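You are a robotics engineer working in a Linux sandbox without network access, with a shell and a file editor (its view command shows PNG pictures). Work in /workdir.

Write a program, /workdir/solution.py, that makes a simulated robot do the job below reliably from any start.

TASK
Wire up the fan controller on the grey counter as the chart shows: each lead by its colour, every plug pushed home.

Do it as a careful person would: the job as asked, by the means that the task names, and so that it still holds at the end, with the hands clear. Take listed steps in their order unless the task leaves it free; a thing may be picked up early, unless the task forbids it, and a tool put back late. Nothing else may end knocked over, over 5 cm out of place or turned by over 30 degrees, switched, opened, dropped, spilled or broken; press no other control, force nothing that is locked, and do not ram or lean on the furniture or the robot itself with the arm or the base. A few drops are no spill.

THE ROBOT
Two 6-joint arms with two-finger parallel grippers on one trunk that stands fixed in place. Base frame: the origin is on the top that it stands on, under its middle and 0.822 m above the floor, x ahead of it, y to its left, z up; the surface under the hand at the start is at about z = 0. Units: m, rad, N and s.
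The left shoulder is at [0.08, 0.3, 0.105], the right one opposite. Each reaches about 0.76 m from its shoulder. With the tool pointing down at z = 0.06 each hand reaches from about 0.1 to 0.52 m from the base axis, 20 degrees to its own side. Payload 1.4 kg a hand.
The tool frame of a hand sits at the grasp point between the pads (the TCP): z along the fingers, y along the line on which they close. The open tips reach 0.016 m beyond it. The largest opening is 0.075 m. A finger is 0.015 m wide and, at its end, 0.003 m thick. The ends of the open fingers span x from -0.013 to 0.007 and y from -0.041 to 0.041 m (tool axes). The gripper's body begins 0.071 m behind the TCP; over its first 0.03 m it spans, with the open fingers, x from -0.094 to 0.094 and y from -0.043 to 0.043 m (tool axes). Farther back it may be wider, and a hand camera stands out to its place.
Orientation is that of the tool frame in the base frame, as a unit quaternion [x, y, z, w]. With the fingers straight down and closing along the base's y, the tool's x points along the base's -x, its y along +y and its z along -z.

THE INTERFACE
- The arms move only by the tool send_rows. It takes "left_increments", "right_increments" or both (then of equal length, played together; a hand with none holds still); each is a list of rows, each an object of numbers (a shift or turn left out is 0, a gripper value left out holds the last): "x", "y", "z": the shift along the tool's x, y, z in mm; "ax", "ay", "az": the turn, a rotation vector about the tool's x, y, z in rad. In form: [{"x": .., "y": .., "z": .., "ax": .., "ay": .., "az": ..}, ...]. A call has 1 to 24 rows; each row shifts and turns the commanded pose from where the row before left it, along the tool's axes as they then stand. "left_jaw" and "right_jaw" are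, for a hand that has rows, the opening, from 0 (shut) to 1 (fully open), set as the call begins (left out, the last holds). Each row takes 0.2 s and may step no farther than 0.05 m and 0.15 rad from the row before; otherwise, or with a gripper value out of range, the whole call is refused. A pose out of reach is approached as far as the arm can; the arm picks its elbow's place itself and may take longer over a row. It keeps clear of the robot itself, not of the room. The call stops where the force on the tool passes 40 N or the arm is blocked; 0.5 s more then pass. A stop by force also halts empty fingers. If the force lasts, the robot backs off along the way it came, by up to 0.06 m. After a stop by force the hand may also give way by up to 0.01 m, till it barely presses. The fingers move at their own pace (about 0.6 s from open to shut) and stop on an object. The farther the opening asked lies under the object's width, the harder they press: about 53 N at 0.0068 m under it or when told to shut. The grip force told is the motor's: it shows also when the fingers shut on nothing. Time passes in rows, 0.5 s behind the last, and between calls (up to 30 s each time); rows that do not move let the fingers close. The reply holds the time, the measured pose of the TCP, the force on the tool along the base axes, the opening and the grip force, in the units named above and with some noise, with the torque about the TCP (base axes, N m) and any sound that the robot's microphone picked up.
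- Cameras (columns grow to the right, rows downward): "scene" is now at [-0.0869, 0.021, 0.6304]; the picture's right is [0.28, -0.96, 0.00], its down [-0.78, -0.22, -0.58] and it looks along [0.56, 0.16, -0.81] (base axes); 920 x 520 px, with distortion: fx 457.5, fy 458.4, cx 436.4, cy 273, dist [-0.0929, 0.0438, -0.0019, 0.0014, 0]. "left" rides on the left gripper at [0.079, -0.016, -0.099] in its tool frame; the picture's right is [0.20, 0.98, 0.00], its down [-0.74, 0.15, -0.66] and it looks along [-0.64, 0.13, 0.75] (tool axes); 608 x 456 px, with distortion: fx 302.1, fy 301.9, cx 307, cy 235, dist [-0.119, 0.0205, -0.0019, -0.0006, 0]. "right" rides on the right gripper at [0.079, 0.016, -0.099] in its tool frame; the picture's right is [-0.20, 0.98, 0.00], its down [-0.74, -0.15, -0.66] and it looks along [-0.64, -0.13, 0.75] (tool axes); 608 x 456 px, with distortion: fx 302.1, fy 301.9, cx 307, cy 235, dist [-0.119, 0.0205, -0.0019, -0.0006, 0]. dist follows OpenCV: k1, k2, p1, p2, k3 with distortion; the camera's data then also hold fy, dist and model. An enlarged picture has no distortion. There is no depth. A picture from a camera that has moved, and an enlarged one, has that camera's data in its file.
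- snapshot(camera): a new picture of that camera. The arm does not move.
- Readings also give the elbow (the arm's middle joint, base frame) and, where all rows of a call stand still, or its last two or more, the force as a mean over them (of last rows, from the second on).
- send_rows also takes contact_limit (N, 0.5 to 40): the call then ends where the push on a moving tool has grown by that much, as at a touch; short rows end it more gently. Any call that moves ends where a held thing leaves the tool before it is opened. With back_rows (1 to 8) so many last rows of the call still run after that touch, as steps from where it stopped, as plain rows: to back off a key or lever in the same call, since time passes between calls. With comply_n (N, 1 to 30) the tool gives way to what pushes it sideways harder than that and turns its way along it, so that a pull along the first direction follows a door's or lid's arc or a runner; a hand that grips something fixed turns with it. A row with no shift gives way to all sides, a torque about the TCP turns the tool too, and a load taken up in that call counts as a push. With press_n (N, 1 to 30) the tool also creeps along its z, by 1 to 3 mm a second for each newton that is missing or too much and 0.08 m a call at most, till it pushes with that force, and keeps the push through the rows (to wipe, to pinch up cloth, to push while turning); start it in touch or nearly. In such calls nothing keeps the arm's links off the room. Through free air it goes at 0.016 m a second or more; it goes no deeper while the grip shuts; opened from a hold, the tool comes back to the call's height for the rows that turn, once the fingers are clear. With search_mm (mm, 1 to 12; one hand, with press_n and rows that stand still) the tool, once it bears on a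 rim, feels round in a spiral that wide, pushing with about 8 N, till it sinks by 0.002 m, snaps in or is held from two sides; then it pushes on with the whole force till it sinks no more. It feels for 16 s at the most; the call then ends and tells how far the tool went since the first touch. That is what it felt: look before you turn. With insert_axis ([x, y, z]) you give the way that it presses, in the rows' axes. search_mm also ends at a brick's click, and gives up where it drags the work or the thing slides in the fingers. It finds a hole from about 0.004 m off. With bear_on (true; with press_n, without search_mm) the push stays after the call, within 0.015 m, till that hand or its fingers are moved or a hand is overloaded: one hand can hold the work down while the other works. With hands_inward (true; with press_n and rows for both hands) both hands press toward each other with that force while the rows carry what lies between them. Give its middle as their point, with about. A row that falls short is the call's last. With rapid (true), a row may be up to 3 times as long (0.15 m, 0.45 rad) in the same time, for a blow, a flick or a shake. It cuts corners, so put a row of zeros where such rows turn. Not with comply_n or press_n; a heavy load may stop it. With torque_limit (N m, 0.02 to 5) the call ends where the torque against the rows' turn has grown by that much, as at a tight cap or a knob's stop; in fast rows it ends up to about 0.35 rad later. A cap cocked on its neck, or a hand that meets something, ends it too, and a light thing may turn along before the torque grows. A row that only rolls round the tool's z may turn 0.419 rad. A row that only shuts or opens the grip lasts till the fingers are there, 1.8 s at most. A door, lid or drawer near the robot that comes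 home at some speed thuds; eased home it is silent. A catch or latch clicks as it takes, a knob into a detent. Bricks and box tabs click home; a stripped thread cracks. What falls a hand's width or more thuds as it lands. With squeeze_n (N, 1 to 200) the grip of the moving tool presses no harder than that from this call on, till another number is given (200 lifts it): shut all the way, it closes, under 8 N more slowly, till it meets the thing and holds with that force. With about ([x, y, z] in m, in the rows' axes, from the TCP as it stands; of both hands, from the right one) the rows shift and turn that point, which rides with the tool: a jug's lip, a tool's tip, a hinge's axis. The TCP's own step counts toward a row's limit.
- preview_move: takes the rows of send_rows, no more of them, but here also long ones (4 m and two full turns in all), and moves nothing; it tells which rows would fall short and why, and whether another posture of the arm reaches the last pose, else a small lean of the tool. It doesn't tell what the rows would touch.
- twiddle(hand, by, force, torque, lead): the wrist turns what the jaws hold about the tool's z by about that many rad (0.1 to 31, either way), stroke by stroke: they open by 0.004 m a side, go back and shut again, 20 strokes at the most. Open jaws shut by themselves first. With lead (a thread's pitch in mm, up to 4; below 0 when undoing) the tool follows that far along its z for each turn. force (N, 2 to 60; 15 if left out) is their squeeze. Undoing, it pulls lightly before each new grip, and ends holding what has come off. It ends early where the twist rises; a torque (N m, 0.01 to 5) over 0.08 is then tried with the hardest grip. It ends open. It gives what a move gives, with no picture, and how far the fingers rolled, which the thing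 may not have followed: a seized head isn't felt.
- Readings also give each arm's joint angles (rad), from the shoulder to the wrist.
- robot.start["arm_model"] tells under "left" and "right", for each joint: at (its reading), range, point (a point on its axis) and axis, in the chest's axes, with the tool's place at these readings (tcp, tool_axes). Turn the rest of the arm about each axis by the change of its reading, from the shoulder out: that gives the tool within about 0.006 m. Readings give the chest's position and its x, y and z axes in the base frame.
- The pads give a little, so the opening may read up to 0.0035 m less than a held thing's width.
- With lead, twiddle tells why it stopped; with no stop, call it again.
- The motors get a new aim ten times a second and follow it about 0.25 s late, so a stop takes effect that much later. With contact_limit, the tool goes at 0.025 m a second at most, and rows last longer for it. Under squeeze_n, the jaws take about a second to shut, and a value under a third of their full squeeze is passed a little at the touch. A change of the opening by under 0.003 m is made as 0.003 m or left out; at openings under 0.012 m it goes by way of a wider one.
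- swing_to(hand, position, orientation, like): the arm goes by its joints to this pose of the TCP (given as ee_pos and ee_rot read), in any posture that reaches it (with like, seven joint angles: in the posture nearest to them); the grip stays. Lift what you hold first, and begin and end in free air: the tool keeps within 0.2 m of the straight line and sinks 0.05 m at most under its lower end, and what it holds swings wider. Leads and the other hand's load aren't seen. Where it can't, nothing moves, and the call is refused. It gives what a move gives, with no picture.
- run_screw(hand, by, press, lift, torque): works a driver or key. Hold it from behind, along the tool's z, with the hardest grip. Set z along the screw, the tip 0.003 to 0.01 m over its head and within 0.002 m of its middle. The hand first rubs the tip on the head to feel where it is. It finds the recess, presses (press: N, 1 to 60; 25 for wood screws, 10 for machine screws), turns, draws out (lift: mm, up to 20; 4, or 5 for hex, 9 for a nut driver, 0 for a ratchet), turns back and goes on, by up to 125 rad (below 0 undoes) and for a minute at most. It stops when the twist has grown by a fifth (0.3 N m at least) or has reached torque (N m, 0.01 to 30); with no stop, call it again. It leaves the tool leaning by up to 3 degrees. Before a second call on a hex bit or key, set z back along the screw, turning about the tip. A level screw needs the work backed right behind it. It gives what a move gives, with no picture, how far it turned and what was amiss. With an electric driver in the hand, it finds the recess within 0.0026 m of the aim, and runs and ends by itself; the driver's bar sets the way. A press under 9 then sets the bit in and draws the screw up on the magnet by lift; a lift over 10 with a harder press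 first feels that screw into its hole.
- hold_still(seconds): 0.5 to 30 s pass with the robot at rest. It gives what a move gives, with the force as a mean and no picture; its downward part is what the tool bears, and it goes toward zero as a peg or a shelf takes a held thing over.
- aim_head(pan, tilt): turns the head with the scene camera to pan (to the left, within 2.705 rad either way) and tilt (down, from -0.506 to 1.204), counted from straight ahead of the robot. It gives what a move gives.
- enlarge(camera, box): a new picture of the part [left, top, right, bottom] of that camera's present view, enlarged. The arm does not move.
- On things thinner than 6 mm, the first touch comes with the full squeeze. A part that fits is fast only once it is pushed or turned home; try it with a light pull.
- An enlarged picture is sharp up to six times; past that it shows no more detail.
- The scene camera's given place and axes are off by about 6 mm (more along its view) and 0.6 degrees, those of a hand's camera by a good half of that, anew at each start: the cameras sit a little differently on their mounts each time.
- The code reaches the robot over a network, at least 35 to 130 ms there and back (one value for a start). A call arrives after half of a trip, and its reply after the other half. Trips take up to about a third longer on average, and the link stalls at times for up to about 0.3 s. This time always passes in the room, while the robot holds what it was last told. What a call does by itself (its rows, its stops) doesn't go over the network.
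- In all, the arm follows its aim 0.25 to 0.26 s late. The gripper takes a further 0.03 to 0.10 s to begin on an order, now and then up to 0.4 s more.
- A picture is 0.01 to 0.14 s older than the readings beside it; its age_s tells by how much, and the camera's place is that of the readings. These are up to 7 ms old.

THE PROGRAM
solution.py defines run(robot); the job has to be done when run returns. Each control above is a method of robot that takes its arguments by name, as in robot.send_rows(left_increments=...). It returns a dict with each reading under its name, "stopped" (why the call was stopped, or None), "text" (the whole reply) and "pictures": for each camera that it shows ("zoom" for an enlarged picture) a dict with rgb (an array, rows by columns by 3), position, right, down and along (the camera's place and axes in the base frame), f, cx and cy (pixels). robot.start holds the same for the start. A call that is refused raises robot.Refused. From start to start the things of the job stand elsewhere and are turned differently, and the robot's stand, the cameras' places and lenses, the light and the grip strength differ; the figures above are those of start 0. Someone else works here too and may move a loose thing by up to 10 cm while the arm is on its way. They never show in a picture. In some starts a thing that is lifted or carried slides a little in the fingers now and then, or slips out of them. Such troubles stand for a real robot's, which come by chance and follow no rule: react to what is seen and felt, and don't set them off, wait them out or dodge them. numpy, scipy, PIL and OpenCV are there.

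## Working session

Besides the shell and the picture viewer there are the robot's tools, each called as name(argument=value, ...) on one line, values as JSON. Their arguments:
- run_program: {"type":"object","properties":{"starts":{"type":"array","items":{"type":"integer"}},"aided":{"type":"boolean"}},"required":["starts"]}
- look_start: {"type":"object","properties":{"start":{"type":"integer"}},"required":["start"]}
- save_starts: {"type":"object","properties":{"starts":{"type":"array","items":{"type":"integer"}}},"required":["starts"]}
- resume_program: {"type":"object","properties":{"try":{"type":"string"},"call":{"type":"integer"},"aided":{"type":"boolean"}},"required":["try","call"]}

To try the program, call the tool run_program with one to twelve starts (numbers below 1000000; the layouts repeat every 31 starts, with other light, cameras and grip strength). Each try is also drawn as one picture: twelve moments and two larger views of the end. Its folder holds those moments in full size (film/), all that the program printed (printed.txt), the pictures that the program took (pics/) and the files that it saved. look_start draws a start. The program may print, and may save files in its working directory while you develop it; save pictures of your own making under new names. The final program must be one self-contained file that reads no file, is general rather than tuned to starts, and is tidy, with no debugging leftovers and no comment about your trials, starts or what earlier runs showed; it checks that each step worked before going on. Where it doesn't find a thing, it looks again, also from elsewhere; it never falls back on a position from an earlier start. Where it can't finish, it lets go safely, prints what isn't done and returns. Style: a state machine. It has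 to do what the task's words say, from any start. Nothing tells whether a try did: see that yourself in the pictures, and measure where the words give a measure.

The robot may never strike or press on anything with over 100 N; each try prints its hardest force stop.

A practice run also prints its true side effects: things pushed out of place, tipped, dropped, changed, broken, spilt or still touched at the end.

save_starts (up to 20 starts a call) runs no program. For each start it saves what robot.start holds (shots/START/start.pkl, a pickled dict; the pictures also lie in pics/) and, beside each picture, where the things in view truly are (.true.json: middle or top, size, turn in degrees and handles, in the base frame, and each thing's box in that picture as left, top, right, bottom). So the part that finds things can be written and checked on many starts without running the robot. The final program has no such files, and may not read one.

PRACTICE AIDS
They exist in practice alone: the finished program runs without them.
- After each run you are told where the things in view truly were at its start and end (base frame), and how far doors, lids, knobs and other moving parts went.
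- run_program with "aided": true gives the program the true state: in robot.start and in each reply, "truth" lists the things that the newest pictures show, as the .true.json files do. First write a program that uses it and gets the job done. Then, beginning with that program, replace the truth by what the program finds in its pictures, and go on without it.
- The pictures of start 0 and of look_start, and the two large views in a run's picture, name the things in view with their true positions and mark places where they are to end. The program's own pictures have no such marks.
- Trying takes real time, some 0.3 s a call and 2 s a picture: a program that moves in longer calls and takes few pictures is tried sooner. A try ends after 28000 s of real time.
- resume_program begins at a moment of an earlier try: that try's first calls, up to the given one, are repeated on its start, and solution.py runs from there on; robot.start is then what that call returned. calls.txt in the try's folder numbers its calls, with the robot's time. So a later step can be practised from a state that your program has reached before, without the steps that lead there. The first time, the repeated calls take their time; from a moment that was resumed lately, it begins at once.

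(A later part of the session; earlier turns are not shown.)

```bash
cd /workdir && ls && wc -l dev/parts/* && cat dev/parts/50_job.py
```

```text
dev
pics
runs
shots
solution.py
start0
view
   119 dev/parts/00_head.py
   102 dev/parts/10_kin.py
   468 dev/parts/20_vision.py
   214 dev/parts/30_arm.py
   223 dev/parts/40_world.py
   807 dev/parts/50_job.py
  1933 total


# --------------------------------------------------------------------------- the job

class Held:
    """A plug in the fingers (tool frame)."""

    def __init__(self, colour, pose, score):
        self.pose, self.score, self.angle = pose, score, pose[3]
        (self.front,), (self.axis,) = held_pose(pose[None])
        self.tip = self.front + PIN_LENGTH[colour] * self.axis
        self.pivot = self.front - (BODY - 0.002) * self.axis
        self.length = norm(self.tip - self.pivot)

    def standoff(self, lean):
        """How far the pivot is from a wall that the plug leans on, by its tip or by its front."""
        return max(self.length * np.sin(lean) + 0.0018, norm(self.front - self.pivot) * np.sin(lean) + CORNER_RADIUS)


@dataclass
class Plan:
    """How a plug is to be taken, and where to lay it down if it cannot go straight to its socket."""
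    cost: float
    plug: Plug
    grip: Grip
    rest: Plug = None


def wall_dip(angle):
    """How far a plug's tip goes under a wall's edge: the less, the more easily it rides over if the arm overshoots."""
    return 0.012 + 0.014 * ramp(angle, 1.05, 1.3)


class Job:
    """The state machine: each state is a method that returns the next one."""

    def __init__(self, robot):
        self.robot = robot
        self.arms = {hand: Arm(robot, hand) for hand in SIDE}
        self.counter = Counter(robot)
        self.attempts, self.hoistings = dict.fromkeys(PIN_LENGTH, 0), dict.fromkeys(PIN_LENGTH, 0)
        self.colour = self.socket = self.other_end = None
        self.planner = self.plan = self.arm = self.held = self.fixture = None
        self.ring = self.ring_radius = self.level = self.stroke = None
        self.seating, self.plugs, self.tries = {}, [], []
        self.clearings = 4
        self.turnings = self.stalls = self.approaches = self.jams = self.sweeps = 0

    def run(self):
        state = self.prepare
        while state:
            try:
                state = state()
            except (Setback, self.robot.Refused) as trouble:
                print(f"{self.colour} lead, {self.socket}: {trouble}")
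                state = self.recover

    # ---- moving about

    def travel(self, place, axes, **options):
        """Takes the working arm to a pose, clear of everything that stands on the way."""
        arm = self.arm
        way = self.counter.route(arm.hand, arm.posture, arm.solve(place, axes), self.held.tip if self.held else PINCH)
        if not arm.follow(way[1:] if arm.parked else way, **options) and (arm.stopped or norm(arm.place - place) > 0.02):
            raise Setback("the arm was stopped on its way")

    def park(self, arm):
        """Takes an arm out of the scene camera's sight; where it falls short, it first backs toward its own side."""
        for count in range(3):
            if arm.parked:
                return
            if count and not arm.stopped:
                arm.shift(np.array([0, 0.04 * SIDE[arm.hand], 0.01]))
            arm.parked = arm.follow([at_height(arm.hand, arm.posture, max(arm.place[2], 0.24)), PARK[arm.hand]], step=0.045)
            arm.told = arm.place, arm.axes

    def use(self, arm):
        """Makes this the working arm, with the other one out of its way."""
        for other in self.arms.values():
            if other is not arm:
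                self.park(other)
        self.arm = arm

    def hover(self, part, grip, height):
        """Takes the open hand to that height over a plug or cable that it has seen; returns where it will take it."""
        arm, (place, axes) = self.arm, part.grasp(grip)
        above, axes = arm.told[0] + (place - arm.place) * [1, 1, 0], axes @ arm.axes.T @ arm.told[1]
        way = [(above, axes), (above + (place[2] + height - arm.place[2]) * UP, axes)]
        if not arm.play(way, 0.012, rest=1, opening=PICK_OPENING, contact_limit=HOME_FORCE) and not arm.stopped:
            raise Setback("the hand cannot get to the lead")
        return place

    # ---- planning

    def awkwardness(self, plug, grip):
        """What it costs to work at a plug with this grip; infinite where the hand cannot get there."""
        place, axes = plug.grasp(grip)
        for shift in (-0.05 * axes[:, 2], 0.04 * UP, 0):
            if (joints := inverse(grip.hand, place + shift, axes, 0.07)) is None:
                return np.inf
        room = self.counter.clearance(place, axes)
        if room < -0.008:
            return np.inf
        other = "left" if grip.hand == "right" else "right"
        passing = norm(link_points(other, PARK[other]) - (place - axes @ HAND), axis=1).min()
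        cramped = (1.2 * ramp(room, 0.008, -0.002) + 70 * max(-room, 0) + 0.8 * ramp(joints[2], 2.45, 2.65)
                   + 2 * ramp(passing, 0.17, 0.13))
        hidden = plug.centre[2] < 0.03 and self.counter.sight_margin(place + axes @ self.arms[grip.hand].lens.origin,
                                                                     plug.centre + 0.008 * plug.axis) < 0
        return cramped + hidden + 2.4 * abs(grip.roll) + self.counter.intrusion(place, axes)

    def insertions(self, hand, tilts, margin):
        """Cost, heading and tilt of the ways for this arm to work at the present socket, the best first."""
        socket, options = self.counter.socket(self.socket), []
        home = bearing(shoulder(hand) - socket)
        for turn, tilt in product(np.linspace(-0.8, 0.8, 9), tilts):
            axes = tool_axes(home + turn, -tilt)
            place = socket + REACH * UP - axes @ PINCH
            room = min(self.counter.clearance(place + 0.01 * UP, axes), 0.02)
            if room > margin / 2 and inverse(hand, place + 0.02 * UP - margin * direction(home), axes, 0.1) is not None:
                intrusion = self.counter.intrusion(place, axes, self.socket)
                options.append((0.01 * abs(turn) + 0.06 * tilt + 0.06 * intrusion - room, home + turn, tilt))
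        return sorted(options)

    def least_angle(self, hand):
        """The least angle between fingers and plug with which this arm can work at the present socket."""
        return min(tilt for _, _, tilt in self.insertions(hand, INSERT_TILTS, 0.012))

    def wall(self, hand, angle):
        """The best case wall for standing up a plug held at that angle: a point of its edge, the way in, two tool tilts."""
        counter, options = self.counter, []
        socket, least = counter.socket(self.socket), np.clip(self.least_angle(hand) + 0.14, 0.35, 0.66)
        for (edge, normal), last, skew in product(counter.walls(), np.arange(least, 0.7, 0.1)[:3], (0, 0.3, -0.3)):
            inward, first = direction(bearing(normal) + skew), max(min(angle - EASY_LEAN, STEEPEST_TILT), last)
            drop, out = 0.036 * np.cos(angle - first), 0.036 * np.sin(angle - first)  # from the pivot to the pin's tip
            height = drop - wall_dip(angle)
            poses = [(edge + up * UP - back * inward - axes @ PIVOT, axes) for up, back, tilt in (
                (0.06, 0.02, first), (drop, 0.006, first), (height, 0.024 + out, first),
                (height, 0.025, first), (0.036 - wall_dip(angle) + WALL_SLIDE, 0.006, last - LAST_LEAN))
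                for axes in [tool_axes(bearing(inward), -tilt)]]
            tether = norm(edge - counter.socket(self.other_end)) if self.other_end in counter.seated else 0
            if tether > TETHER or angle - first > GREATEST_LEAN or any(inverse(hand, *pose, 0.08) is None for pose in poses):
                continue
            room = min(counter.clearance(place + 0.004 * UP, axes, 0.012) for place, axes in poses)
            if room > 0.004:
                detour = norm(edge - self.arms[hand].place) + 2 * norm(edge - socket) + 2 * norm(edge - shoulder(hand))
                risk = (2 * abs(skew) + 0.3 * ramp(tether, TETHER - 0.07, TETHER) + ramp(room, 0.011, 0.004)
                        + counter.intrusion(*poses[3]) + 0.5 * counter.intrusion(*poses[3], self.socket))
                options.append((detour + risk + 1.5 * last, edge, inward, first, last))
        return min(options, key=lambda option: option[0])[1:] if options else None

    def seating_grips(self):
        """The cost of each hand and angle of grip from which a plug can be brought into the present socket."""
        grips, socket = {}, self.counter.socket(self.socket)
        for hand in SIDE:
            if ways := self.insertions(hand, INSERT_TILTS, 0.012):
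                crossing = ramp(self.counter.arch_distance(np.linspace(socket, shoulder(hand), 30)).min(), 0.045, 0.035)
                grips |= {(hand, angle): 5 * ways[0][0] + crossing + 0.3 * angle
                          for angle in PICK_ANGLES if self.wall(hand, angle)}
        least = min((cost for (_, angle), cost in grips.items() if angle > np.pi / 2 - PICK_TILT), default=0)
        return {grip: 0.31 + cost - least for grip, cost in grips.items() if cost < least + 0.24}

    def seating_picks(self, plug, rolls):
        """Cost and grip of the ways to take a plug from which it can be seated."""
        return [(cost, Grip(hand, tilt, roll)) for (hand, angle), cost in self.seating.items() for roll in rolls
                if abs(tilt := np.pi / 2 - plug.dip - angle) < PICK_TILT]

    def spots(self):
        """Places on the open counter that the present lead can reach, and a measure of the clutter there."""
        counter = self.counter
        grid = lattice(np.arange(0.10, 0.50, 0.025), np.arange(-0.35, 0.58, 0.025), [0.006])
        blocks = np.vstack([CASES, TABS, BACKDROP])
        free = (block_distance(counter.to_panel(grid), blocks) > 0.035) & (block_distance(grid, ROBOT_FEET) > 0.04)
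        free &= counter.in_sight(grid)
        if self.other_end in counter.seated:
            free &= norm(grid - counter.socket(self.other_end), axis=1) < TETHER - 0.08
        return grid[free], counter.clutter([colour for colour in PIN_LENGTH if colour != self.colour])

    def resting_poses(self, plug):
        """Cost and pose of the ways for a plug to lie, the cheapest first, and how far its cable will turn it back."""
        spots, clutter = self.spots()
        trailing = spots - plug.centre + 0.14 * direction(plug.heading)
        haul = norm(spots - plug.centre, axis=1) + 0.25 * ramp(norm(trailing, axis=1), 0.13, 0.03)
        haul += sum(0.15 * ramp(norm(spots - centre, axis=1), 0.09, 0.03) for centre, _ in self.tries)
        for other in self.plugs[:2]:
            if norm(other.centre - plug.centre) > 0.02:
                haul += 0.3 * ramp(norm(spots - other.centre, axis=1), 0.12, 0.05)
                haul += 0.2 * ramp(norm(spots - other.centre + 0.07 * other.axis, axis=1), 0.07, 0.03)
        options = []
        for heading in np.radians(np.arange(0, 360, 15)):
            axis, strains = direction(heading), wrap(bearing(trailing.T) - heading)
            crowding = np.max([ramp(clutter(spots + along * axis), 0.02, 0.008)
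                               for along in (0.02, 0, -0.02, -0.04)], axis=0)
            costs = haul + 0.08 * abs(strains) + 0.03 * abs(wrap(heading - plug.heading)) + 0.15 * crowding
            options += [(cost, Plug(spot, axis), 0.8 * strain) for cost, spot, strain in zip(costs, spots, strains)]
        return sorted(options, key=lambda option: option[0])

    def ready(self, plug):
        """Whether a hand can easily take a plug that lies like this and seat it."""
        return any(self.awkwardness(plug, grip) < 0.05 for _, grip in self.seating_picks(plug, [0])[::-1])

    def lay_plan(self, plug, grip, poses, cable=None):
        """The cheapest way to lay a plug, taken itself or by its cable, where it can be taken for seating; else None."""
        for share in (1, 0.6, 0):
            for cost, rest, spring in poses:
                turns = np.linspace(min(share * spring, 0) - 0.3, max(share * spring, 0) + 0.3, 4)
                goal = cable.carried(plug, rest) if cable else rest
                if self.awkwardness(goal, replace(grip, roll=0)) < 0.05 and all(
                        self.ready(Plug(rest.centre, direction(rest.heading + turn))) for turn in turns):
                    return Plan(1.3 - 0.5 * share + cost, cable or plug, grip, goal)
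        return None

    def effort(self, part, grip):
        """The cost of taking a plug or a piece of cable with this grip; what has failed at its place costs more."""
        return self.awkwardness(part, grip) + sum(
            0.15 + 0.25 * (grip.hand == other.hand and grip.flipped == other.flipped) + 0.3 * (grip == other)
            for centre, other in self.tries if norm(centre - part.centre) < 0.015)

    def lay_plans(self, plug, poses):
        """The best way for each hand, either way round, to take a plug and lay it in one of these poses."""
        found = []
        for hand, flipped in product(SIDE, (False, True)):
            effort, grip = min(((self.effort(plug, grip := Grip(hand, tilt, roll, flipped)), grip)
                                for tilt in LAY_TILTS for roll in PICK_ROLLS), key=lambda option: option[0])
            if effort < np.inf and (plan := self.lay_plan(plug, grip, poses)):
                found.append(replace(plan, cost=plan.cost + effort))
        return found

    def plans(self, plug):
        """Ways to get this plug into a hand that can seat it."""
        found = [Plan(cost + self.effort(plug, grip), plug, grip) for cost, grip in self.seating_picks(plug, PICK_ROLLS)]
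        if all(plan.cost > 0.9 for plan in found):
            found += self.lay_plans(plug, self.resting_poses(plug))
        if all(plan.cost > 1.7 for plan in found):
            found += self.tug_plans(plug)
        haul = 1.5 * norm(plug.centre - self.counter.socket(self.socket))
        return [replace(plan, cost=plan.cost + haul) for plan in found if plan.cost < np.inf]

    def twin(self, plug):
        """The other plug of a lead that is loose at both ends."""
        return max(self.plugs[:2], key=lambda other: norm(other.centre - plug.centre))

    def leaves_well(self, plug):
        """Whether a lead's other plug will stay where it can be taken, while this one goes to the present socket."""
        other = self.twin(plug)
        far = self.socket.startswith("controller") and norm(other.centre - self.counter.socket(self.socket)) > 0.22
        clinging = self.planner == self.spread_plans
        return self.counter.in_the_open(other) and (far and not clinging or norm(other.centre - plug.centre) > 0.11)

    def spread_plans(self, plug):
        """Ways to open a lead out: one plug is laid well away from the other, which can then go to the present socket."""
        socket, other, poses = self.counter.socket(self.socket), self.twin(plug), []
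        for cost, rest, spring in self.resting_poses(plug):
< truncated lines 270-538 >
...g.score > 0.63 and planned.score < 1 and (awkward or plug.axis @ planned.axis < 0.95):
            first_try = self.tries.pop()
            if state := self.choose(self.planner, [found]):
                return state
            self.tries.append(first_try)
        for height, width in ((0.022, 220), (0.012, 200), (0.012, 200), (0.012, 200)):
            if plug.score < 0.63:
                raise Setback("the plug is not where it was")
            place = self.hover(plug, grip, height)
            if height < 0.02:
                arm.lower(place - 0.004 * UP)
            seen = self.sight_plug(plug, width, (0.012, 0.3, 0.003), (0.025, 0.6, 0.008))
            plug = seen if seen.score > 0.6 or height > 0.02 else plug
            if height < 0.02:
                error = plug.grasp(grip)[0] - arm.place
                if error[2] > -0.0035 and abs(error @ plug.axis) < 0.0035 and norm(error[:2]) < 0.006:
                    break
                if -0.013 < error[2] < -0.0035:
                    arm.grip(2 * PICK_OPENING)  # wipes aside what lies under a finger
                arm.shift(0.014 * UP)
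        else:
            raise Setback("the fingers do not get down round the plug")
        arm.grip(0, squeeze_n=FIRM_GRIP)
        if not arm.holds_plug():
            raise Setback("the fingers missed the plug")
        if norm(offset := plug.centre - planned.centre) < 0.03:
            arm.offsets.append((planned.centre, offset))
        arm.rise(0.04)
        if self.plan.rest:
            return self.lay_down
        self.sight_held(np.array([REACH - 0.001, -0.004, 0, np.pi / 2 - grip.tilt - plug.dip, 0, 0]), DOUBT_TAKEN)
        return self.stand

    def tug(self):
        """Takes the lead by its cable."""
        arm, planned, grip = self.arm, self.plan.plug, self.plan.grip
        cable = Cable(arm.own_place(planned.centre), planned.axis)
        place, axes = cable.grasp(grip)
        self.travel(place - 0.05 * axes[:, 2], axes, opening=PICK_OPENING)
        for height, reach in ((0.022, 0.03), (0.012, 0.012)):
            view = arm.look_at(cable.centre, 300)
            mask = view.colour_map(self.colour, arm.grey * np.median(view.rgb) / arm.grey.mean())
            if pieces := [(centre, axis) for centre, axis in find_cable(view, mask, cable.centre, reach)
                          if abs(axis @ cable.axis) > 0.8]:
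                centre, axis = min(pieces, key=lambda piece: norm(piece[0] - cable.centre))
                cable = Cable(centre + (cable.centre - centre) @ axis * axis, axis * np.sign(axis @ cable.axis))
            place = self.hover(cable, grip, height)
        arm.lower(place - 0.004 * UP)
        arm.grip(0, squeeze_n=CABLE_GRIP)
        if not 0.0008 < arm.opening < 0.0045:
            raise Setback("the fingers missed the cable, or took another with it")
        arm.rise(0.04)
        return self.hoist if self.planner == self.hoist_plans else self.lay_down

    def hoist(self):
        """Lifts the lead by its middle till other leads have slid off its ends, and lays it out again on top of them."""
        arm, cable = self.arm, self.plan.plug
        start, (place, axes) = arm.posture, arm.told
        up = (LEAD_LENGTH - 0.05 - self.shorter_end(cable)) * UP
        out = 0.9 * (np.mean([plug.centre for plug in self.plugs[:2]], axis=0) - cable.centre)
        for way in ([(0, 0.33), (0, 0.67), (0, 1)], [(0.5, 1), (1, 1), (0.9, 0.75), (0.55, 0.55), (0.2, 0.3)]):
            goals = [place + across * out + rise * up for across, rise in way]
            postures = [inverse(arm.hand, goal, axes, 0.05) for goal in goals]
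            postures = [moved(arm.hand, start, goal) if joints is None else joints for goal, joints in zip(goals, postures)]
            arm.follow([joints for joints in postures if joints is not None], step=0.015, rest=4)
        return self.lay_down

    def lay_down(self):
        """Puts the plug where a hand can take it for seating."""
        arm, plan = self.arm, self.plan
        place, axes = plan.rest.grasp(replace(plan.grip, roll=0))
        place = arm.own_place(place)
        self.travel(place + 0.04 * UP, axes)
        arm.lower(place)
        arm.grip(PICK_OPENING)
        arm.rise(0.05)
        return self.survey

    def stand(self):
        """Unless the plug stands upright enough in the fingers, feels for a case's top with it and dips it by the wall."""
        arm, held = self.arm, self.held
        if not (0.010 < held.pose[0] < 0.0295 and abs(held.pose[1] + 0.003) < 0.009):
            raise Setback("the plug sits badly in the fingers")
        self.fixture = self.wall(arm.hand, held.angle)
        if held.angle < min((self.fixture[3] if self.fixture else np.inf) + 0.2 + 0.05 * self.turnings, STEEPEST_TILT + 0.04):
            return self.carry
        self.turnings += 1
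        if self.turnings > 5 or not self.fixture or held.pivot[0] < -0.0085 - 0.001 * (self.turnings - 1):
            raise Setback("the plug cannot be stood up in the fingers")
        edge, inward, tilt, _ = self.fixture
        axes, spot = tool_axes(bearing(inward), -tilt), arm.own_place(edge) + 0.014 * inward
        self.travel(spot + 0.035 * UP - axes @ held.tip, axes)
        arm.steer(held.tip, spot + 0.014 * UP, step=0.008)
        touched = not arm.lower(arm.place - 0.03 * UP)
        place, axes = arm.place, arm.axes
        arm.shift(0.012 * UP, rest=1)
        self.sight_held(held.pose, DOUBT_TAKEN)  # the touch turns it a little
        held = self.held
        if touched:
            spot[2] = (place + axes @ held.tip)[2] + 0.001
        arm.steer(held.tip, spot + 0.008 * UP - 0.034 * inward, step=0.008)
        spot[2] -= wall_dip(held.angle) + 0.004 * max(self.turnings - 2, 0)
        arm.steer(held.tip, spot - 0.034 * inward, step=0.006)
        self.fixture = spot[2], *self.fixture[1:]
        return self.swing

    def swing(self):
        """Leads the hand over the plug's tip in a light grip, so that the wall swings the plug upright."""
        arm, held = self.arm, self.held
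        level, inward, first, last = self.fixture
        for count in range(8):
            before = arm.where(held.tip)
            arm.shift(0.007 * inward + np.clip(level - before[2], -0.003, 0.003) * UP,
                      step=0.004, rest=1)
            if count and (arm.where(held.tip) - before) @ inward < 0.003:
                break
        start, lean = arm.where(held.pivot), np.arcsin(arm.axes @ held.axis @ inward)
        wall = start + held.standoff(lean) * inward + (level - start[2]) * UP
        arm.shift(-0.005 * inward, step=0.004)
        arm.grip(0, squeeze_n=LIGHT_GRIP)
        goal = (last if held.angle - last < GREATEST_SWING else held.angle - PART_SWING) - 0.07 * self.stalls
        tilt = min(goal - LAST_LEAN, first)
        for done, part in pairwise([0, 0.3, 0.55, 0.75, 0.9, 1] + [1] * self.stalls):
            turn = Rotation.from_rotvec((part - done) * (first - tilt) * np.cross(inward, UP)).as_matrix()
            left = lean + part * (goal - tilt - lean)
            height = held.length * np.cos(left) + WALL_SLIDE * min(0.2 + part, 1)
            arm.steer(held.pivot, wall - held.standoff(left) * inward + height * UP, turn, 0.003)
            if not arm.holds_plug():
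                break
        arm.grip(0, squeeze_n=FIRM_GRIP)
        arm.shift(-0.012 * inward)
        arm.rise(0.035)
        self.sight_held(held.pose + [0.002, -0.002, 0, goal + 0.05 - held.angle, 0, 0], DOUBT_TAKEN)
        self.stalls += held.angle - self.held.angle < 0.14
        return self.stand

    def carry(self):
        """Brings the plug over its socket."""
        arm, socket = self.arm, self.counter.socket(self.socket)
        self.ring, self.ring_radius, self.level = arm.own_place(socket), RING_RADIUS, np.eye(3)
        self.jams = 0
        ways = self.insertions(arm.hand, [self.held.angle], 0)
        if not ways:
            raise Setback("the socket is out of reach with this grip")
        for aside, turn in ((0, 0), (0.016, 0), (-0.016, 0), (0, 0.5), (0, -0.5)):
            heading = min((heading for _, heading, _ in ways), key=lambda heading: abs(heading - ways[0][1] - turn))
            axes = tool_axes(heading, -self.held.angle)
            self.travel(self.ring + 0.04 * UP + aside * axes[:, 1] - axes @ self.held.tip, axes)
            arm.settle(-0.012 * UP)
            if self.sight_socket(RING_SOUGHT, 330):
                break
        else:
            raise Setback("the socket is not seen under the plug")
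        self.sight_held(self.held.pose, DOUBT_TAKEN / 2)
        arm.offsets.append((socket, self.ring - socket))
        return self.aim

    def aim(self):
        """Brings the pin's tip over the hole and sets the plug straight; corrections shrink where the arm overshoots."""
        arm, gain, last, resting = self.arm, 1.0, np.zeros(3), self.arm.force[2]
        self.approaches += 1
        if self.approaches > 10:
            raise Setback("the plug does not go in")
        for count in range(8):
            if self.held.angle > STEEPEST_TILT + 0.1:
                return self.stand
            if self.held.angle < INSERT_TILTS[0] - 0.15:
                raise Setback("the plug has folded in the fingers")
            straight = self.lean < 0.025 + 0.004 * count
            if count and straight and self.miss < 0.0007 + 0.0001 * count and -0.007 < self.depth < -0.001:
                break
            turn = np.eye(3) if straight else turn_between(self.axes @ self.held.axis, self.way_in)
            error = self.to_hole + (0.004 if self.depth > -0.018 else 0.008) * UP
            if error @ last < -0.3 * (last @ last):
                gain = max(0.6 * gain, 0.4)
            swing = (np.eye(3) - turn) @ self.axes @ self.held.tip
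            arm.settle(gain * error + swing, turn)
            if arm.force[2] - resting > ENTRY_FORCE:
                arm.shift(0.012 * UP, step=0.004, rest=1)
                self.sight_held(self.held.pose, DOUBT_TAKEN)
                return self.carry
            if not self.sight_socket(RING_KNOWN if count or self.approaches > 1 else RING_NEARED):
                return self.carry
            last = error
        return self.enter

    def enter(self):
        """Lowers the pin into the hole; one that rests on the rim looks sunk too, but sinks no deeper under a push."""
        stroke = self.stroke = Stroke(self.arm, self.held.tip, -self.depth)
        stroke.advance(5, TOUCH_FORCE)
        seen = self.sight_socket(RING_KNOWN)
        before, aside = self.sunk
        if not seen or before > -0.001 and aside < 0.0013:
            stroke.advance(4, max(ENTRY_FORCE, stroke.force + 3))
            seen &= self.sight_socket(RING_KNOWN)
            sunk, aside = self.sunk
            if not seen or stroke.snapped or aside < 0.0015 and sunk > np.clip(before + 0.001, 0.002, 0.005):
                return self.push
        if stroke.touched and self.lean < 0.1:
            self.gauge_ring()
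        return self.withdraw

    def push(self):
        """Pushes the plug home: till it has snapped in, or its body is down on the ring, and it stands firm."""
        stroke = self.stroke
        for _ in range(6):
            firm = stroke.advance(3, GREATEST_FORCE)
            if firm and (stroke.snapped or self.sight_socket(RING_KNOWN)
                         and self.sunk[0] > PIN_LENGTH[self.colour] - 0.0008 and self.sunk[1] < 0.001):
                return self.confirm
            if firm or not stroke.snapped and self.sight_socket(RING_KNOWN) and self.lean > 0.14:
                break
        self.jams += 1
        return self.withdraw

    def confirm(self):
        """Takes the load off the plug; one that springs back out has a cable caught under it."""
        self.stroke.ease()
        self.ring, before = self.arm.place + self.axes @ self.held.front, self.held
        seen = self.sight_socket(RING_KNOWN) and self.held is not before and self.held.score > before.score - 0.2
        if seen and self.sunk[0] < PIN_LENGTH[self.colour] - 0.0011 and self.sweeps < 3:
            return self.sweep
        self.counter.seated[self.socket] = self.colour
        return self.release

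    def sweep(self):
        """Pulls the plug out again and pushes the cables away from the socket with its pin, farther each time."""
        arm, start, axes = self.arm, self.stroke.start, self.stroke.axes
        self.sweeps += 1
        arm.play([(start + 0.008 * UP, axes)], 0.003, rest=1)
        for turn in np.radians([180, 0, 90, -90]):
            way = direction(bearing(axes[:, 0]) + turn)
            reach = max(reach for reach in np.arange(0, 0.021 + 0.015 * self.sweeps, 0.005) if not reach
                        or self.counter.clearance(start + reach * way + 0.006 * UP, axes, 0.012) > 0.008)
            if reach > 0.015:
                arm.play([(start + 0.005 * way - 0.001 * UP, axes), (start + reach * way - 0.003 * UP, axes)], 0.005)
                arm.play([(start + 0.004 * UP, axes)], 0.01)
        arm.play([(start + 0.025 * UP, axes)], 0.01)
        self.sight_held(self.held.pose, DOUBT_TAKEN)
        return self.carry

    def withdraw(self):
        """Lifts the pin off the socket; after a jam, high enough for a fresh look at the whole plug."""
        arm, stroke = self.arm, self.stroke
        jammed = self.sunk[0] > 0.004 or self.lean > 0.1
        for rise in (0.014, 0.024) if jammed else (0.001, 0.008, 0.014):
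            arm.play([(stroke.start + rise * UP, stroke.axes)], 0.003, rest=2)
            if self.sight_socket(*(RING_SOUGHT, 280) if jammed else (RING_KNOWN,)) and self.depth < -0.002:
                break
        if jammed:
            self.sight_held(self.held.pose, DOUBT_TAKEN)
        return self.aim

    def release(self):
        arm = self.arm
        self.tries.clear()
        arm.grip(PICK_OPENING)
        arm.shift(-0.08 * arm.axes[:, 2], step=0.01, contact_limit=5)
        return self.survey

    def recover(self):
        """Lifts the hand clear; a plug that it still holds goes back on the open counter."""
        arm, plan = self.arm, self.plan
        if not arm or arm.parked:
            return self.survey
        if arm.holds_plug() and not plan.rest:
            arm.grip(0, squeeze_n=FIRM_GRIP)
            arm.rise(0.04, 0.005)
            here = Plug(arm.place * [1, 1, 0], direction(bearing(arm.axes[:, 0])))
            self.plan = self.lay_plan(here, Grip(arm.hand, 0.55), self.resting_poses(here))
            if self.plan:
                return self.lay_down
        arm.grip(PICK_OPENING, squeeze_n=FIRM_GRIP)
        arm.rise(0.04)
        return self.survey

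    def finish(self):
        for arm in self.arms.values():
            self.park(arm)
        missing = [socket for socket in SOCKETS if socket not in self.counter.seated]
        print("Not done: no plug is home in " + ", ".join(missing) if missing else "All twelve plugs are home.")
        return None


def run(robot):
    Job(robot).run()
```

```bash
cd /workdir && cat dev/parts/40_world.py && cat /tmp/q44.py
```

```text
# --------------------------------------------------------------------------- the counter

@dataclass
class Grip:
    """A hand's way to take a plug: tilted along it, rolled round it, the pin toward the camera's side unless flipped."""
    hand: str
    tilt: float
    roll: float = 0.0
    flipped: bool = False


class Plug:
    """A loose plug: the middle of its body, where its pin points and how far that dips."""
    radius, pinch = RADIUS, REACH - BODY / 2

    def __init__(self, centre, axis, score=1.0):
        self.centre, self.heading, self.score = centre, bearing(axis), score
        self.dip = np.arcsin(-axis[2]) if axis[2] < -0.42 else 0.0
        self.axis = direction(self.heading, -self.dip)

    def grasp(self, grip):
        """The tool pose that takes it, with the fingers' ends down on what it lies on."""
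        axes = tool_axes(self.heading + np.pi * grip.flipped, grip.tilt)
        axes = Rotation.from_rotvec(grip.roll * direction(self.heading)).as_matrix() @ axes
        pinch = self.centre - self.axis * (0 if grip.flipped else self.pinch)
        lowest = ((FINGER_ENDS - PINCH) @ axes[2]).min()
        return pinch - axes @ PINCH - (0 if self.dip else lowest + self.radius) * UP, axes


class Cable(Plug):
    """A straight piece of a lead's cable, by which a plug that the fingers cannot get round is drawn into the open."""
    radius, pinch = CABLE_RADIUS, 0

    def carried(self, plug, rest):
        """Where it goes as that plug goes to rest."""
        turn = about(2, rest.heading - plug.heading)
        centre = rest.centre + turn @ (self.centre - plug.centre)
        return Cable(np.array([*centre[:2], self.radius]), turn @ self.axis)


class Counter:
    """What the scene camera knows: the devices, the seated plugs and the loose leads."""

    def __init__(self, robot):
        self.robot = robot
        self.origin = self.axes = self.view = self.grey = self.lens = None
        self.fixed_colours, self.maps, self.seated = {}, {}, {}

    def to_base(self, points):
        return self.origin + np.asarray(points, float) @ self.axes.T

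    def to_panel(self, points):
        return (np.asarray(points, float) - self.origin) @ self.axes

    def socket(self, name):
        return self.to_base([*SOCKETS[name], TOP])

    def walls(self):
        """Points along the upper edges of the cases, each with the direction into its wall."""
        for x0, x1, y0, y1, top in CASES:
            for x in np.linspace(x0 + 0.019, x1 - 0.019, 3):
                yield self.to_base([x, y0, top]), self.axes[:, 1]
                yield self.to_base([x, y1, top]), -self.axes[:, 1]
            for y in np.linspace(y0 + 0.019, y1 - 0.019, int((y1 - y0) / 0.024)):
                yield self.to_base([x1, y, top]), -self.axes[:, 0]

    def aim(self, pan, tilt):
        self.robot.aim_head(pan=pan, tilt=tilt)
        self.lens = View.of(self.robot.snapshot(camera="scene")["pictures"]["scene"])

    def photograph(self):
        """Takes a sharp picture of the working area."""
        corners = self.lens.project([[0.05, 0.62, 0], [0.6, 0.62, TOP], [0.6, -0.36, TOP], [0.05, -0.25, 0]])
        low, high = np.maximum(corners.min(axis=0), 0), np.minimum(corners.max(axis=0), self.lens.rgb.shape[1::-1])
        self.view = mosaic(self.robot, "scene", low, high)
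        bare = lattice(np.linspace(0.1, 0.45, 40), np.linspace(-0.2, 0.2, 40), [0])
        self.grey = np.median(sample(self.view.rgb, self.view.project(bare)), axis=0)
        self.maps = {}

    def find_devices(self):
        self.photograph()
        place, turn, score = fit_panel(self.view)
        if score < 0.45:
            return False
        self.origin, self.axes = np.array([*place, 0]), about(2, turn)
        devices = self.cover(np.vstack([CASES, TABS, BACKDROP]), 0.004)
        for colour in PIN_LENGTH:
            fixed = (devices & (self.view.colour_map(colour, self.grey) > 0.3)).astype(np.uint8)
            for hand, radius in (("left", 0.04), ("right", 0.06)) if colour == "white" else ():
                for point in link_points(hand, PARK[hand]):
                    cv2.circle(fixed, self.view.project(point).astype(int).tolist(), int(radius * self.view.scale(point)), 1, -1)
            self.fixed_colours[colour] = cv2.dilate(fixed, np.ones((3, 3), np.uint8)) > 0
        return True

    def cover(self, blocks, margin):
        """The pixels of the scene picture that show these blocks."""
        image = np.zeros(self.view.rgb.shape[:2], np.uint8)
        for x0, x1, y0, y1, top in blocks:
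            corners = list(product((x0 - margin, x1 + margin), (y0 - margin, y1 + margin), (0, top + margin)))
            cv2.fillConvexPoly(image, cv2.convexHull(self.view.project(self.to_base(corners)).astype(np.int32)), 1)
        return image > 0

    def colour_map(self, colour):
        if colour not in self.maps:
            self.maps[colour] = self.view.colour_map(colour, self.grey) * ~self.fixed_colours[colour]
        return self.maps[colour]

    def resting_place(self, view, pixel):
        """Where the sight line through a pixel first comes within a plug's radius of the counter or a case."""
        points = np.array([view.at_height(pixel, height) for height in np.linspace(TOP + 0.006, 0.006, 21)])
        meets = block_distance(self.to_panel(points), CASES) < 0.0062
        point = points[meets.argmax() if meets.any() else -1]
        on_counter = 0 < point[0] < self.origin[0] + 0.27 and -0.45 < point[1] < 0.68
        return point if on_counter and block_distance(point, ROBOT_FEET) > 0 else None

    def sight_margin(self, camera, points):
        """How far the lines from a camera to these points on the counter pass from the upper edges of the cases."""
        rays = camera - points
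        return block_distance(self.to_panel(points + rays * (TOP - 0.002 - points[..., 2:]) / rays[..., 2:]), CASES)

    def in_sight(self, points):
        """Which of these points on the counter the scene camera sees past the cases and the parked arms."""
        links = np.vstack([link_points(hand, PARK[hand]) for hand in SIDE]) - self.view.origin
        passing = norm(np.cross(unit(points - self.view.origin)[:, None], links), axis=2).min(axis=1)
        return (passing > 0.055) & (self.sight_margin(self.view.origin, points) > 0.02)

    def in_the_open(self, plug):
        """Whether a plug lies well in front of the controller, where no arch will hang and no case is in the way."""
        return self.to_panel(plug.centre)[0] < -0.075

    def loose_plugs(self, colour, view, mask, grey):
        """The plugs of that colour that are in no socket, judged by their outline and their edges; the likeliest first."""
        standing = [view.project(self.socket(name) + BODY / 2 * UP)
                    for name, seated in self.seated.items() if seated == colour]
        plugs = []
        for outline, centre, axis in find_plugs(view, mask, lambda pixel: self.resting_place(view, pixel))[:6]:
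            if all(norm(view.project(centre) - pixel) > 0.024 * view.scale(centre) for pixel in standing):
                part = view.around(centre, int(0.06 * view.scale(centre)))
                centre, axis, score = fit_loose_plug(part, part.colour_map(colour, grey, True), colour,
                                                     centre, axis, 0.006, 0.3, 0.003)
                plugs.append(Plug(centre, axis, (outline + score) / 2))
        plugs.sort(key=lambda plug: -plug.score)
        return [plug for plug in plugs[:3] if plug.score > max(plugs[0].score - 0.15, 0.62)]

    def cable(self, colour):
        """The pieces of that lead's cable that lie on the open counter."""
        pieces = find_cable(self.view, self.colour_map(colour), self.to_base([-0.05, 0, 0]), 0.5)
        return [Cable(centre, axis) for centre, axis in pieces
                if (place := self.resting_place(self.view, self.view.project(centre))) is not None and place[2] < 0.008]

    def strands(self, colour, least):
        """Numbers the connected parts of a lead in the scene picture, where they have at least that many pixels."""
        solid = cv2.morphologyEx((self.colour_map(colour) > 0.5).astype(np.uint8), cv2.MORPH_OPEN, np.ones((3, 3)))
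        _, labels, stats, _ = cv2.connectedComponentsWithStats(solid)
        return (labels * (stats[labels, cv2.CC_STAT_AREA] > least)).astype(np.float32)

    def covered(self, colour, others):
        """Whether one of these other leads lies over this one, and so parts it in the picture."""
        labels, near = self.strands(colour, 40), cv2.getStructuringElement(cv2.MORPH_ELLIPSE, (15, 15))
        gaps = cv2.dilate(labels, near) > cv2.erode(np.where(labels, labels, np.inf), near)
        return any(np.count_nonzero(self.strands(other, 400)[gaps]) > 12 for other in others)

    def looks_empty(self, name):
        """Whether a socket that had its plug shows its dark hole in its bright ring again, with no plug over it."""
        middles = self.socket(name) + lattice(*[np.linspace(-0.004, 0.004, 9)] * 2, [0])
        rings = ring_points(middles, np.zeros((len(middles), 2)), 0.006, 16)
        holes, rings = (sample(self.view.rgb, self.view.project(points)) for points in (middles, rings))
        body = self.view.project(self.socket(name) + lattice([0], [-0.002, 0.002], np.linspace(0.01, 0.025, 6)))
        return ((rings.min(axis=(1, 2)) / (holes.max(axis=1) + 10)).max() > 1.55
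                and sample(self.colour_map(self.seated[name]), body).mean() < 0.4)

    def clutter(self, colours):
        """A function that gives the distance of points on the counter from the nearest of these leads."""
        xs, ys = np.arange(-0.05, 0.65, 0.002), np.arange(-0.5, 0.75, 0.002)
        pixels = self.view.project(np.stack(np.broadcast_arrays(xs[:, None], ys, 0.003), axis=-1))
        leads = sample(np.max([self.colour_map(colour) for colour in colours], axis=0), pixels) > 0.6
        distance = cv2.distanceTransform((~leads).astype(np.uint8), cv2.DIST_L2, 3) * 0.002
        return lambda points: sample(distance, (points[:, 1::-1] - [ys[0], xs[0]]) / 0.002)

    def clearance(self, place, axes, opening=PICK_OPENING, tip=PINCH):
        """The distance of the hand, and of the tip of what it holds, from devices, seated plugs and the robot's feet."""
        centres, radii = hand_balls(place, axes, opening)
        centres, radii = np.vstack([centres, place + axes @ tip]), np.append(radii, 0.002)
        standing = [(x - 0.006, x + 0.006, y - 0.006, y + 0.006, TOP + 0.045) for x, y in map(SOCKETS.get, self.seated)]
        distance = np.minimum(block_distance(self.to_panel(centres), np.vstack([CASES, BACKDROP, *standing])),
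                              block_distance(centres, ROBOT_FEET))
        return (distance - radii).min()

    def arch_distance(self, points, finishing=None):
        """How far points are from the upright planes in which the finished leads arch, and one that is being finished."""
        distance = np.ones(len(points))
        for _, *ends in WIRING:
            if set(ends) <= {*self.seated, finishing}:
                start, end = (self.socket(name)[:2] for name in ends)
                part = np.clip((points[:, :2] - start) @ (end - start) / norm(end - start) ** 2, 0, 1)
                distance = np.minimum(distance, norm(points[:, :2] - start - part[:, None] * (end - start), axis=1))
        return distance

    def intrusion(self, place, axes, finishing=None):
        """How much of the hand (0 to 1) is among those arches; a lead that is pushed over stays bent."""
        centres, radii = hand_balls(place, axes, PICK_OPENING)
        return ramp(self.arch_distance(centres, finishing) - radii, 0.05, 0).mean()

    def route(self, hand, start, end, tip):
        """Postures from one to another, round the front of the finished leads and as low as clears everything."""
        def cost(corners):
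            poses = [forward(hand, joints) for joints in steps_through(corners, 8)]
            return sum(norm(place - before[0]) * (1 + 15 * self.intrusion(place, axes))
                       for before, (place, axes) in zip(poses, poses[1:]))

        front = [self.to_base([-0.13, y, 0.1]) for y in (-0.24, -0.1, 0.04, 0.18)]
        options = [[start, *(moved(hand, start + (end - start) * (index + 1) / (count + 1), place)
                             for index, place in enumerate(places)), end]
                   for count in range(3) for places in permutations(front, count)]
        level = steps_through(min((way for way in options if all(joints is not None for joints in way)), key=cost), 6)
        lowest = min(forward(hand, joints)[0][2] for joints in (start, end))
        for height in np.linspace(max(lowest, 0.08), 0.2, 6):
            way = [at_height(hand, joints, height) for joints in level]
            if all(self.clearance(*forward(hand, joints), tip=tip) > 0.025 for joints in way[1:-1]):
                break
        return [*way, end]
import sys; sys.path.insert(0,'/workdir/dev')
from fits import *
import re,collections,os,itertools,time
by={}
for r in sorted(glob.glob('/workdir/runs/*_start*')):
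    s=int(r.split('start')[-1])
    if os.path.exists(r+'/st/view20.pkl') or glob.glob(r+'/st/view1?.pkl'): by[s%31]=os.path.basename(r)
for k in sorted(by):
    run=by[k]; ns=sorted(int(f[:-4]) for f in os.listdir(f'/workdir/runs/{run}/st') if f[0]!='v')
    j=job_at(run,[n for n in ns if n>=20][0]); j.tries=[]; c=j.counter
    t=time.time(); out=[]
    order=[w[0] for w in WIRING]
    for i,col in enumerate(order):
        for o in order[i+1:]:
            if c.covered(col,[o]):
                j.colour=col; j.find_plugs(); ps=j.hoist_plans(None) if j.plugs else []
                p=min(ps,key=lambda p:p.cost) if ps else None
                out.append((col,o,len(j.plugs),p and (pd(p),round(j.shorter_end(p.plug),3))))
    print(k,run,out,round(time.time()-t,1))
```

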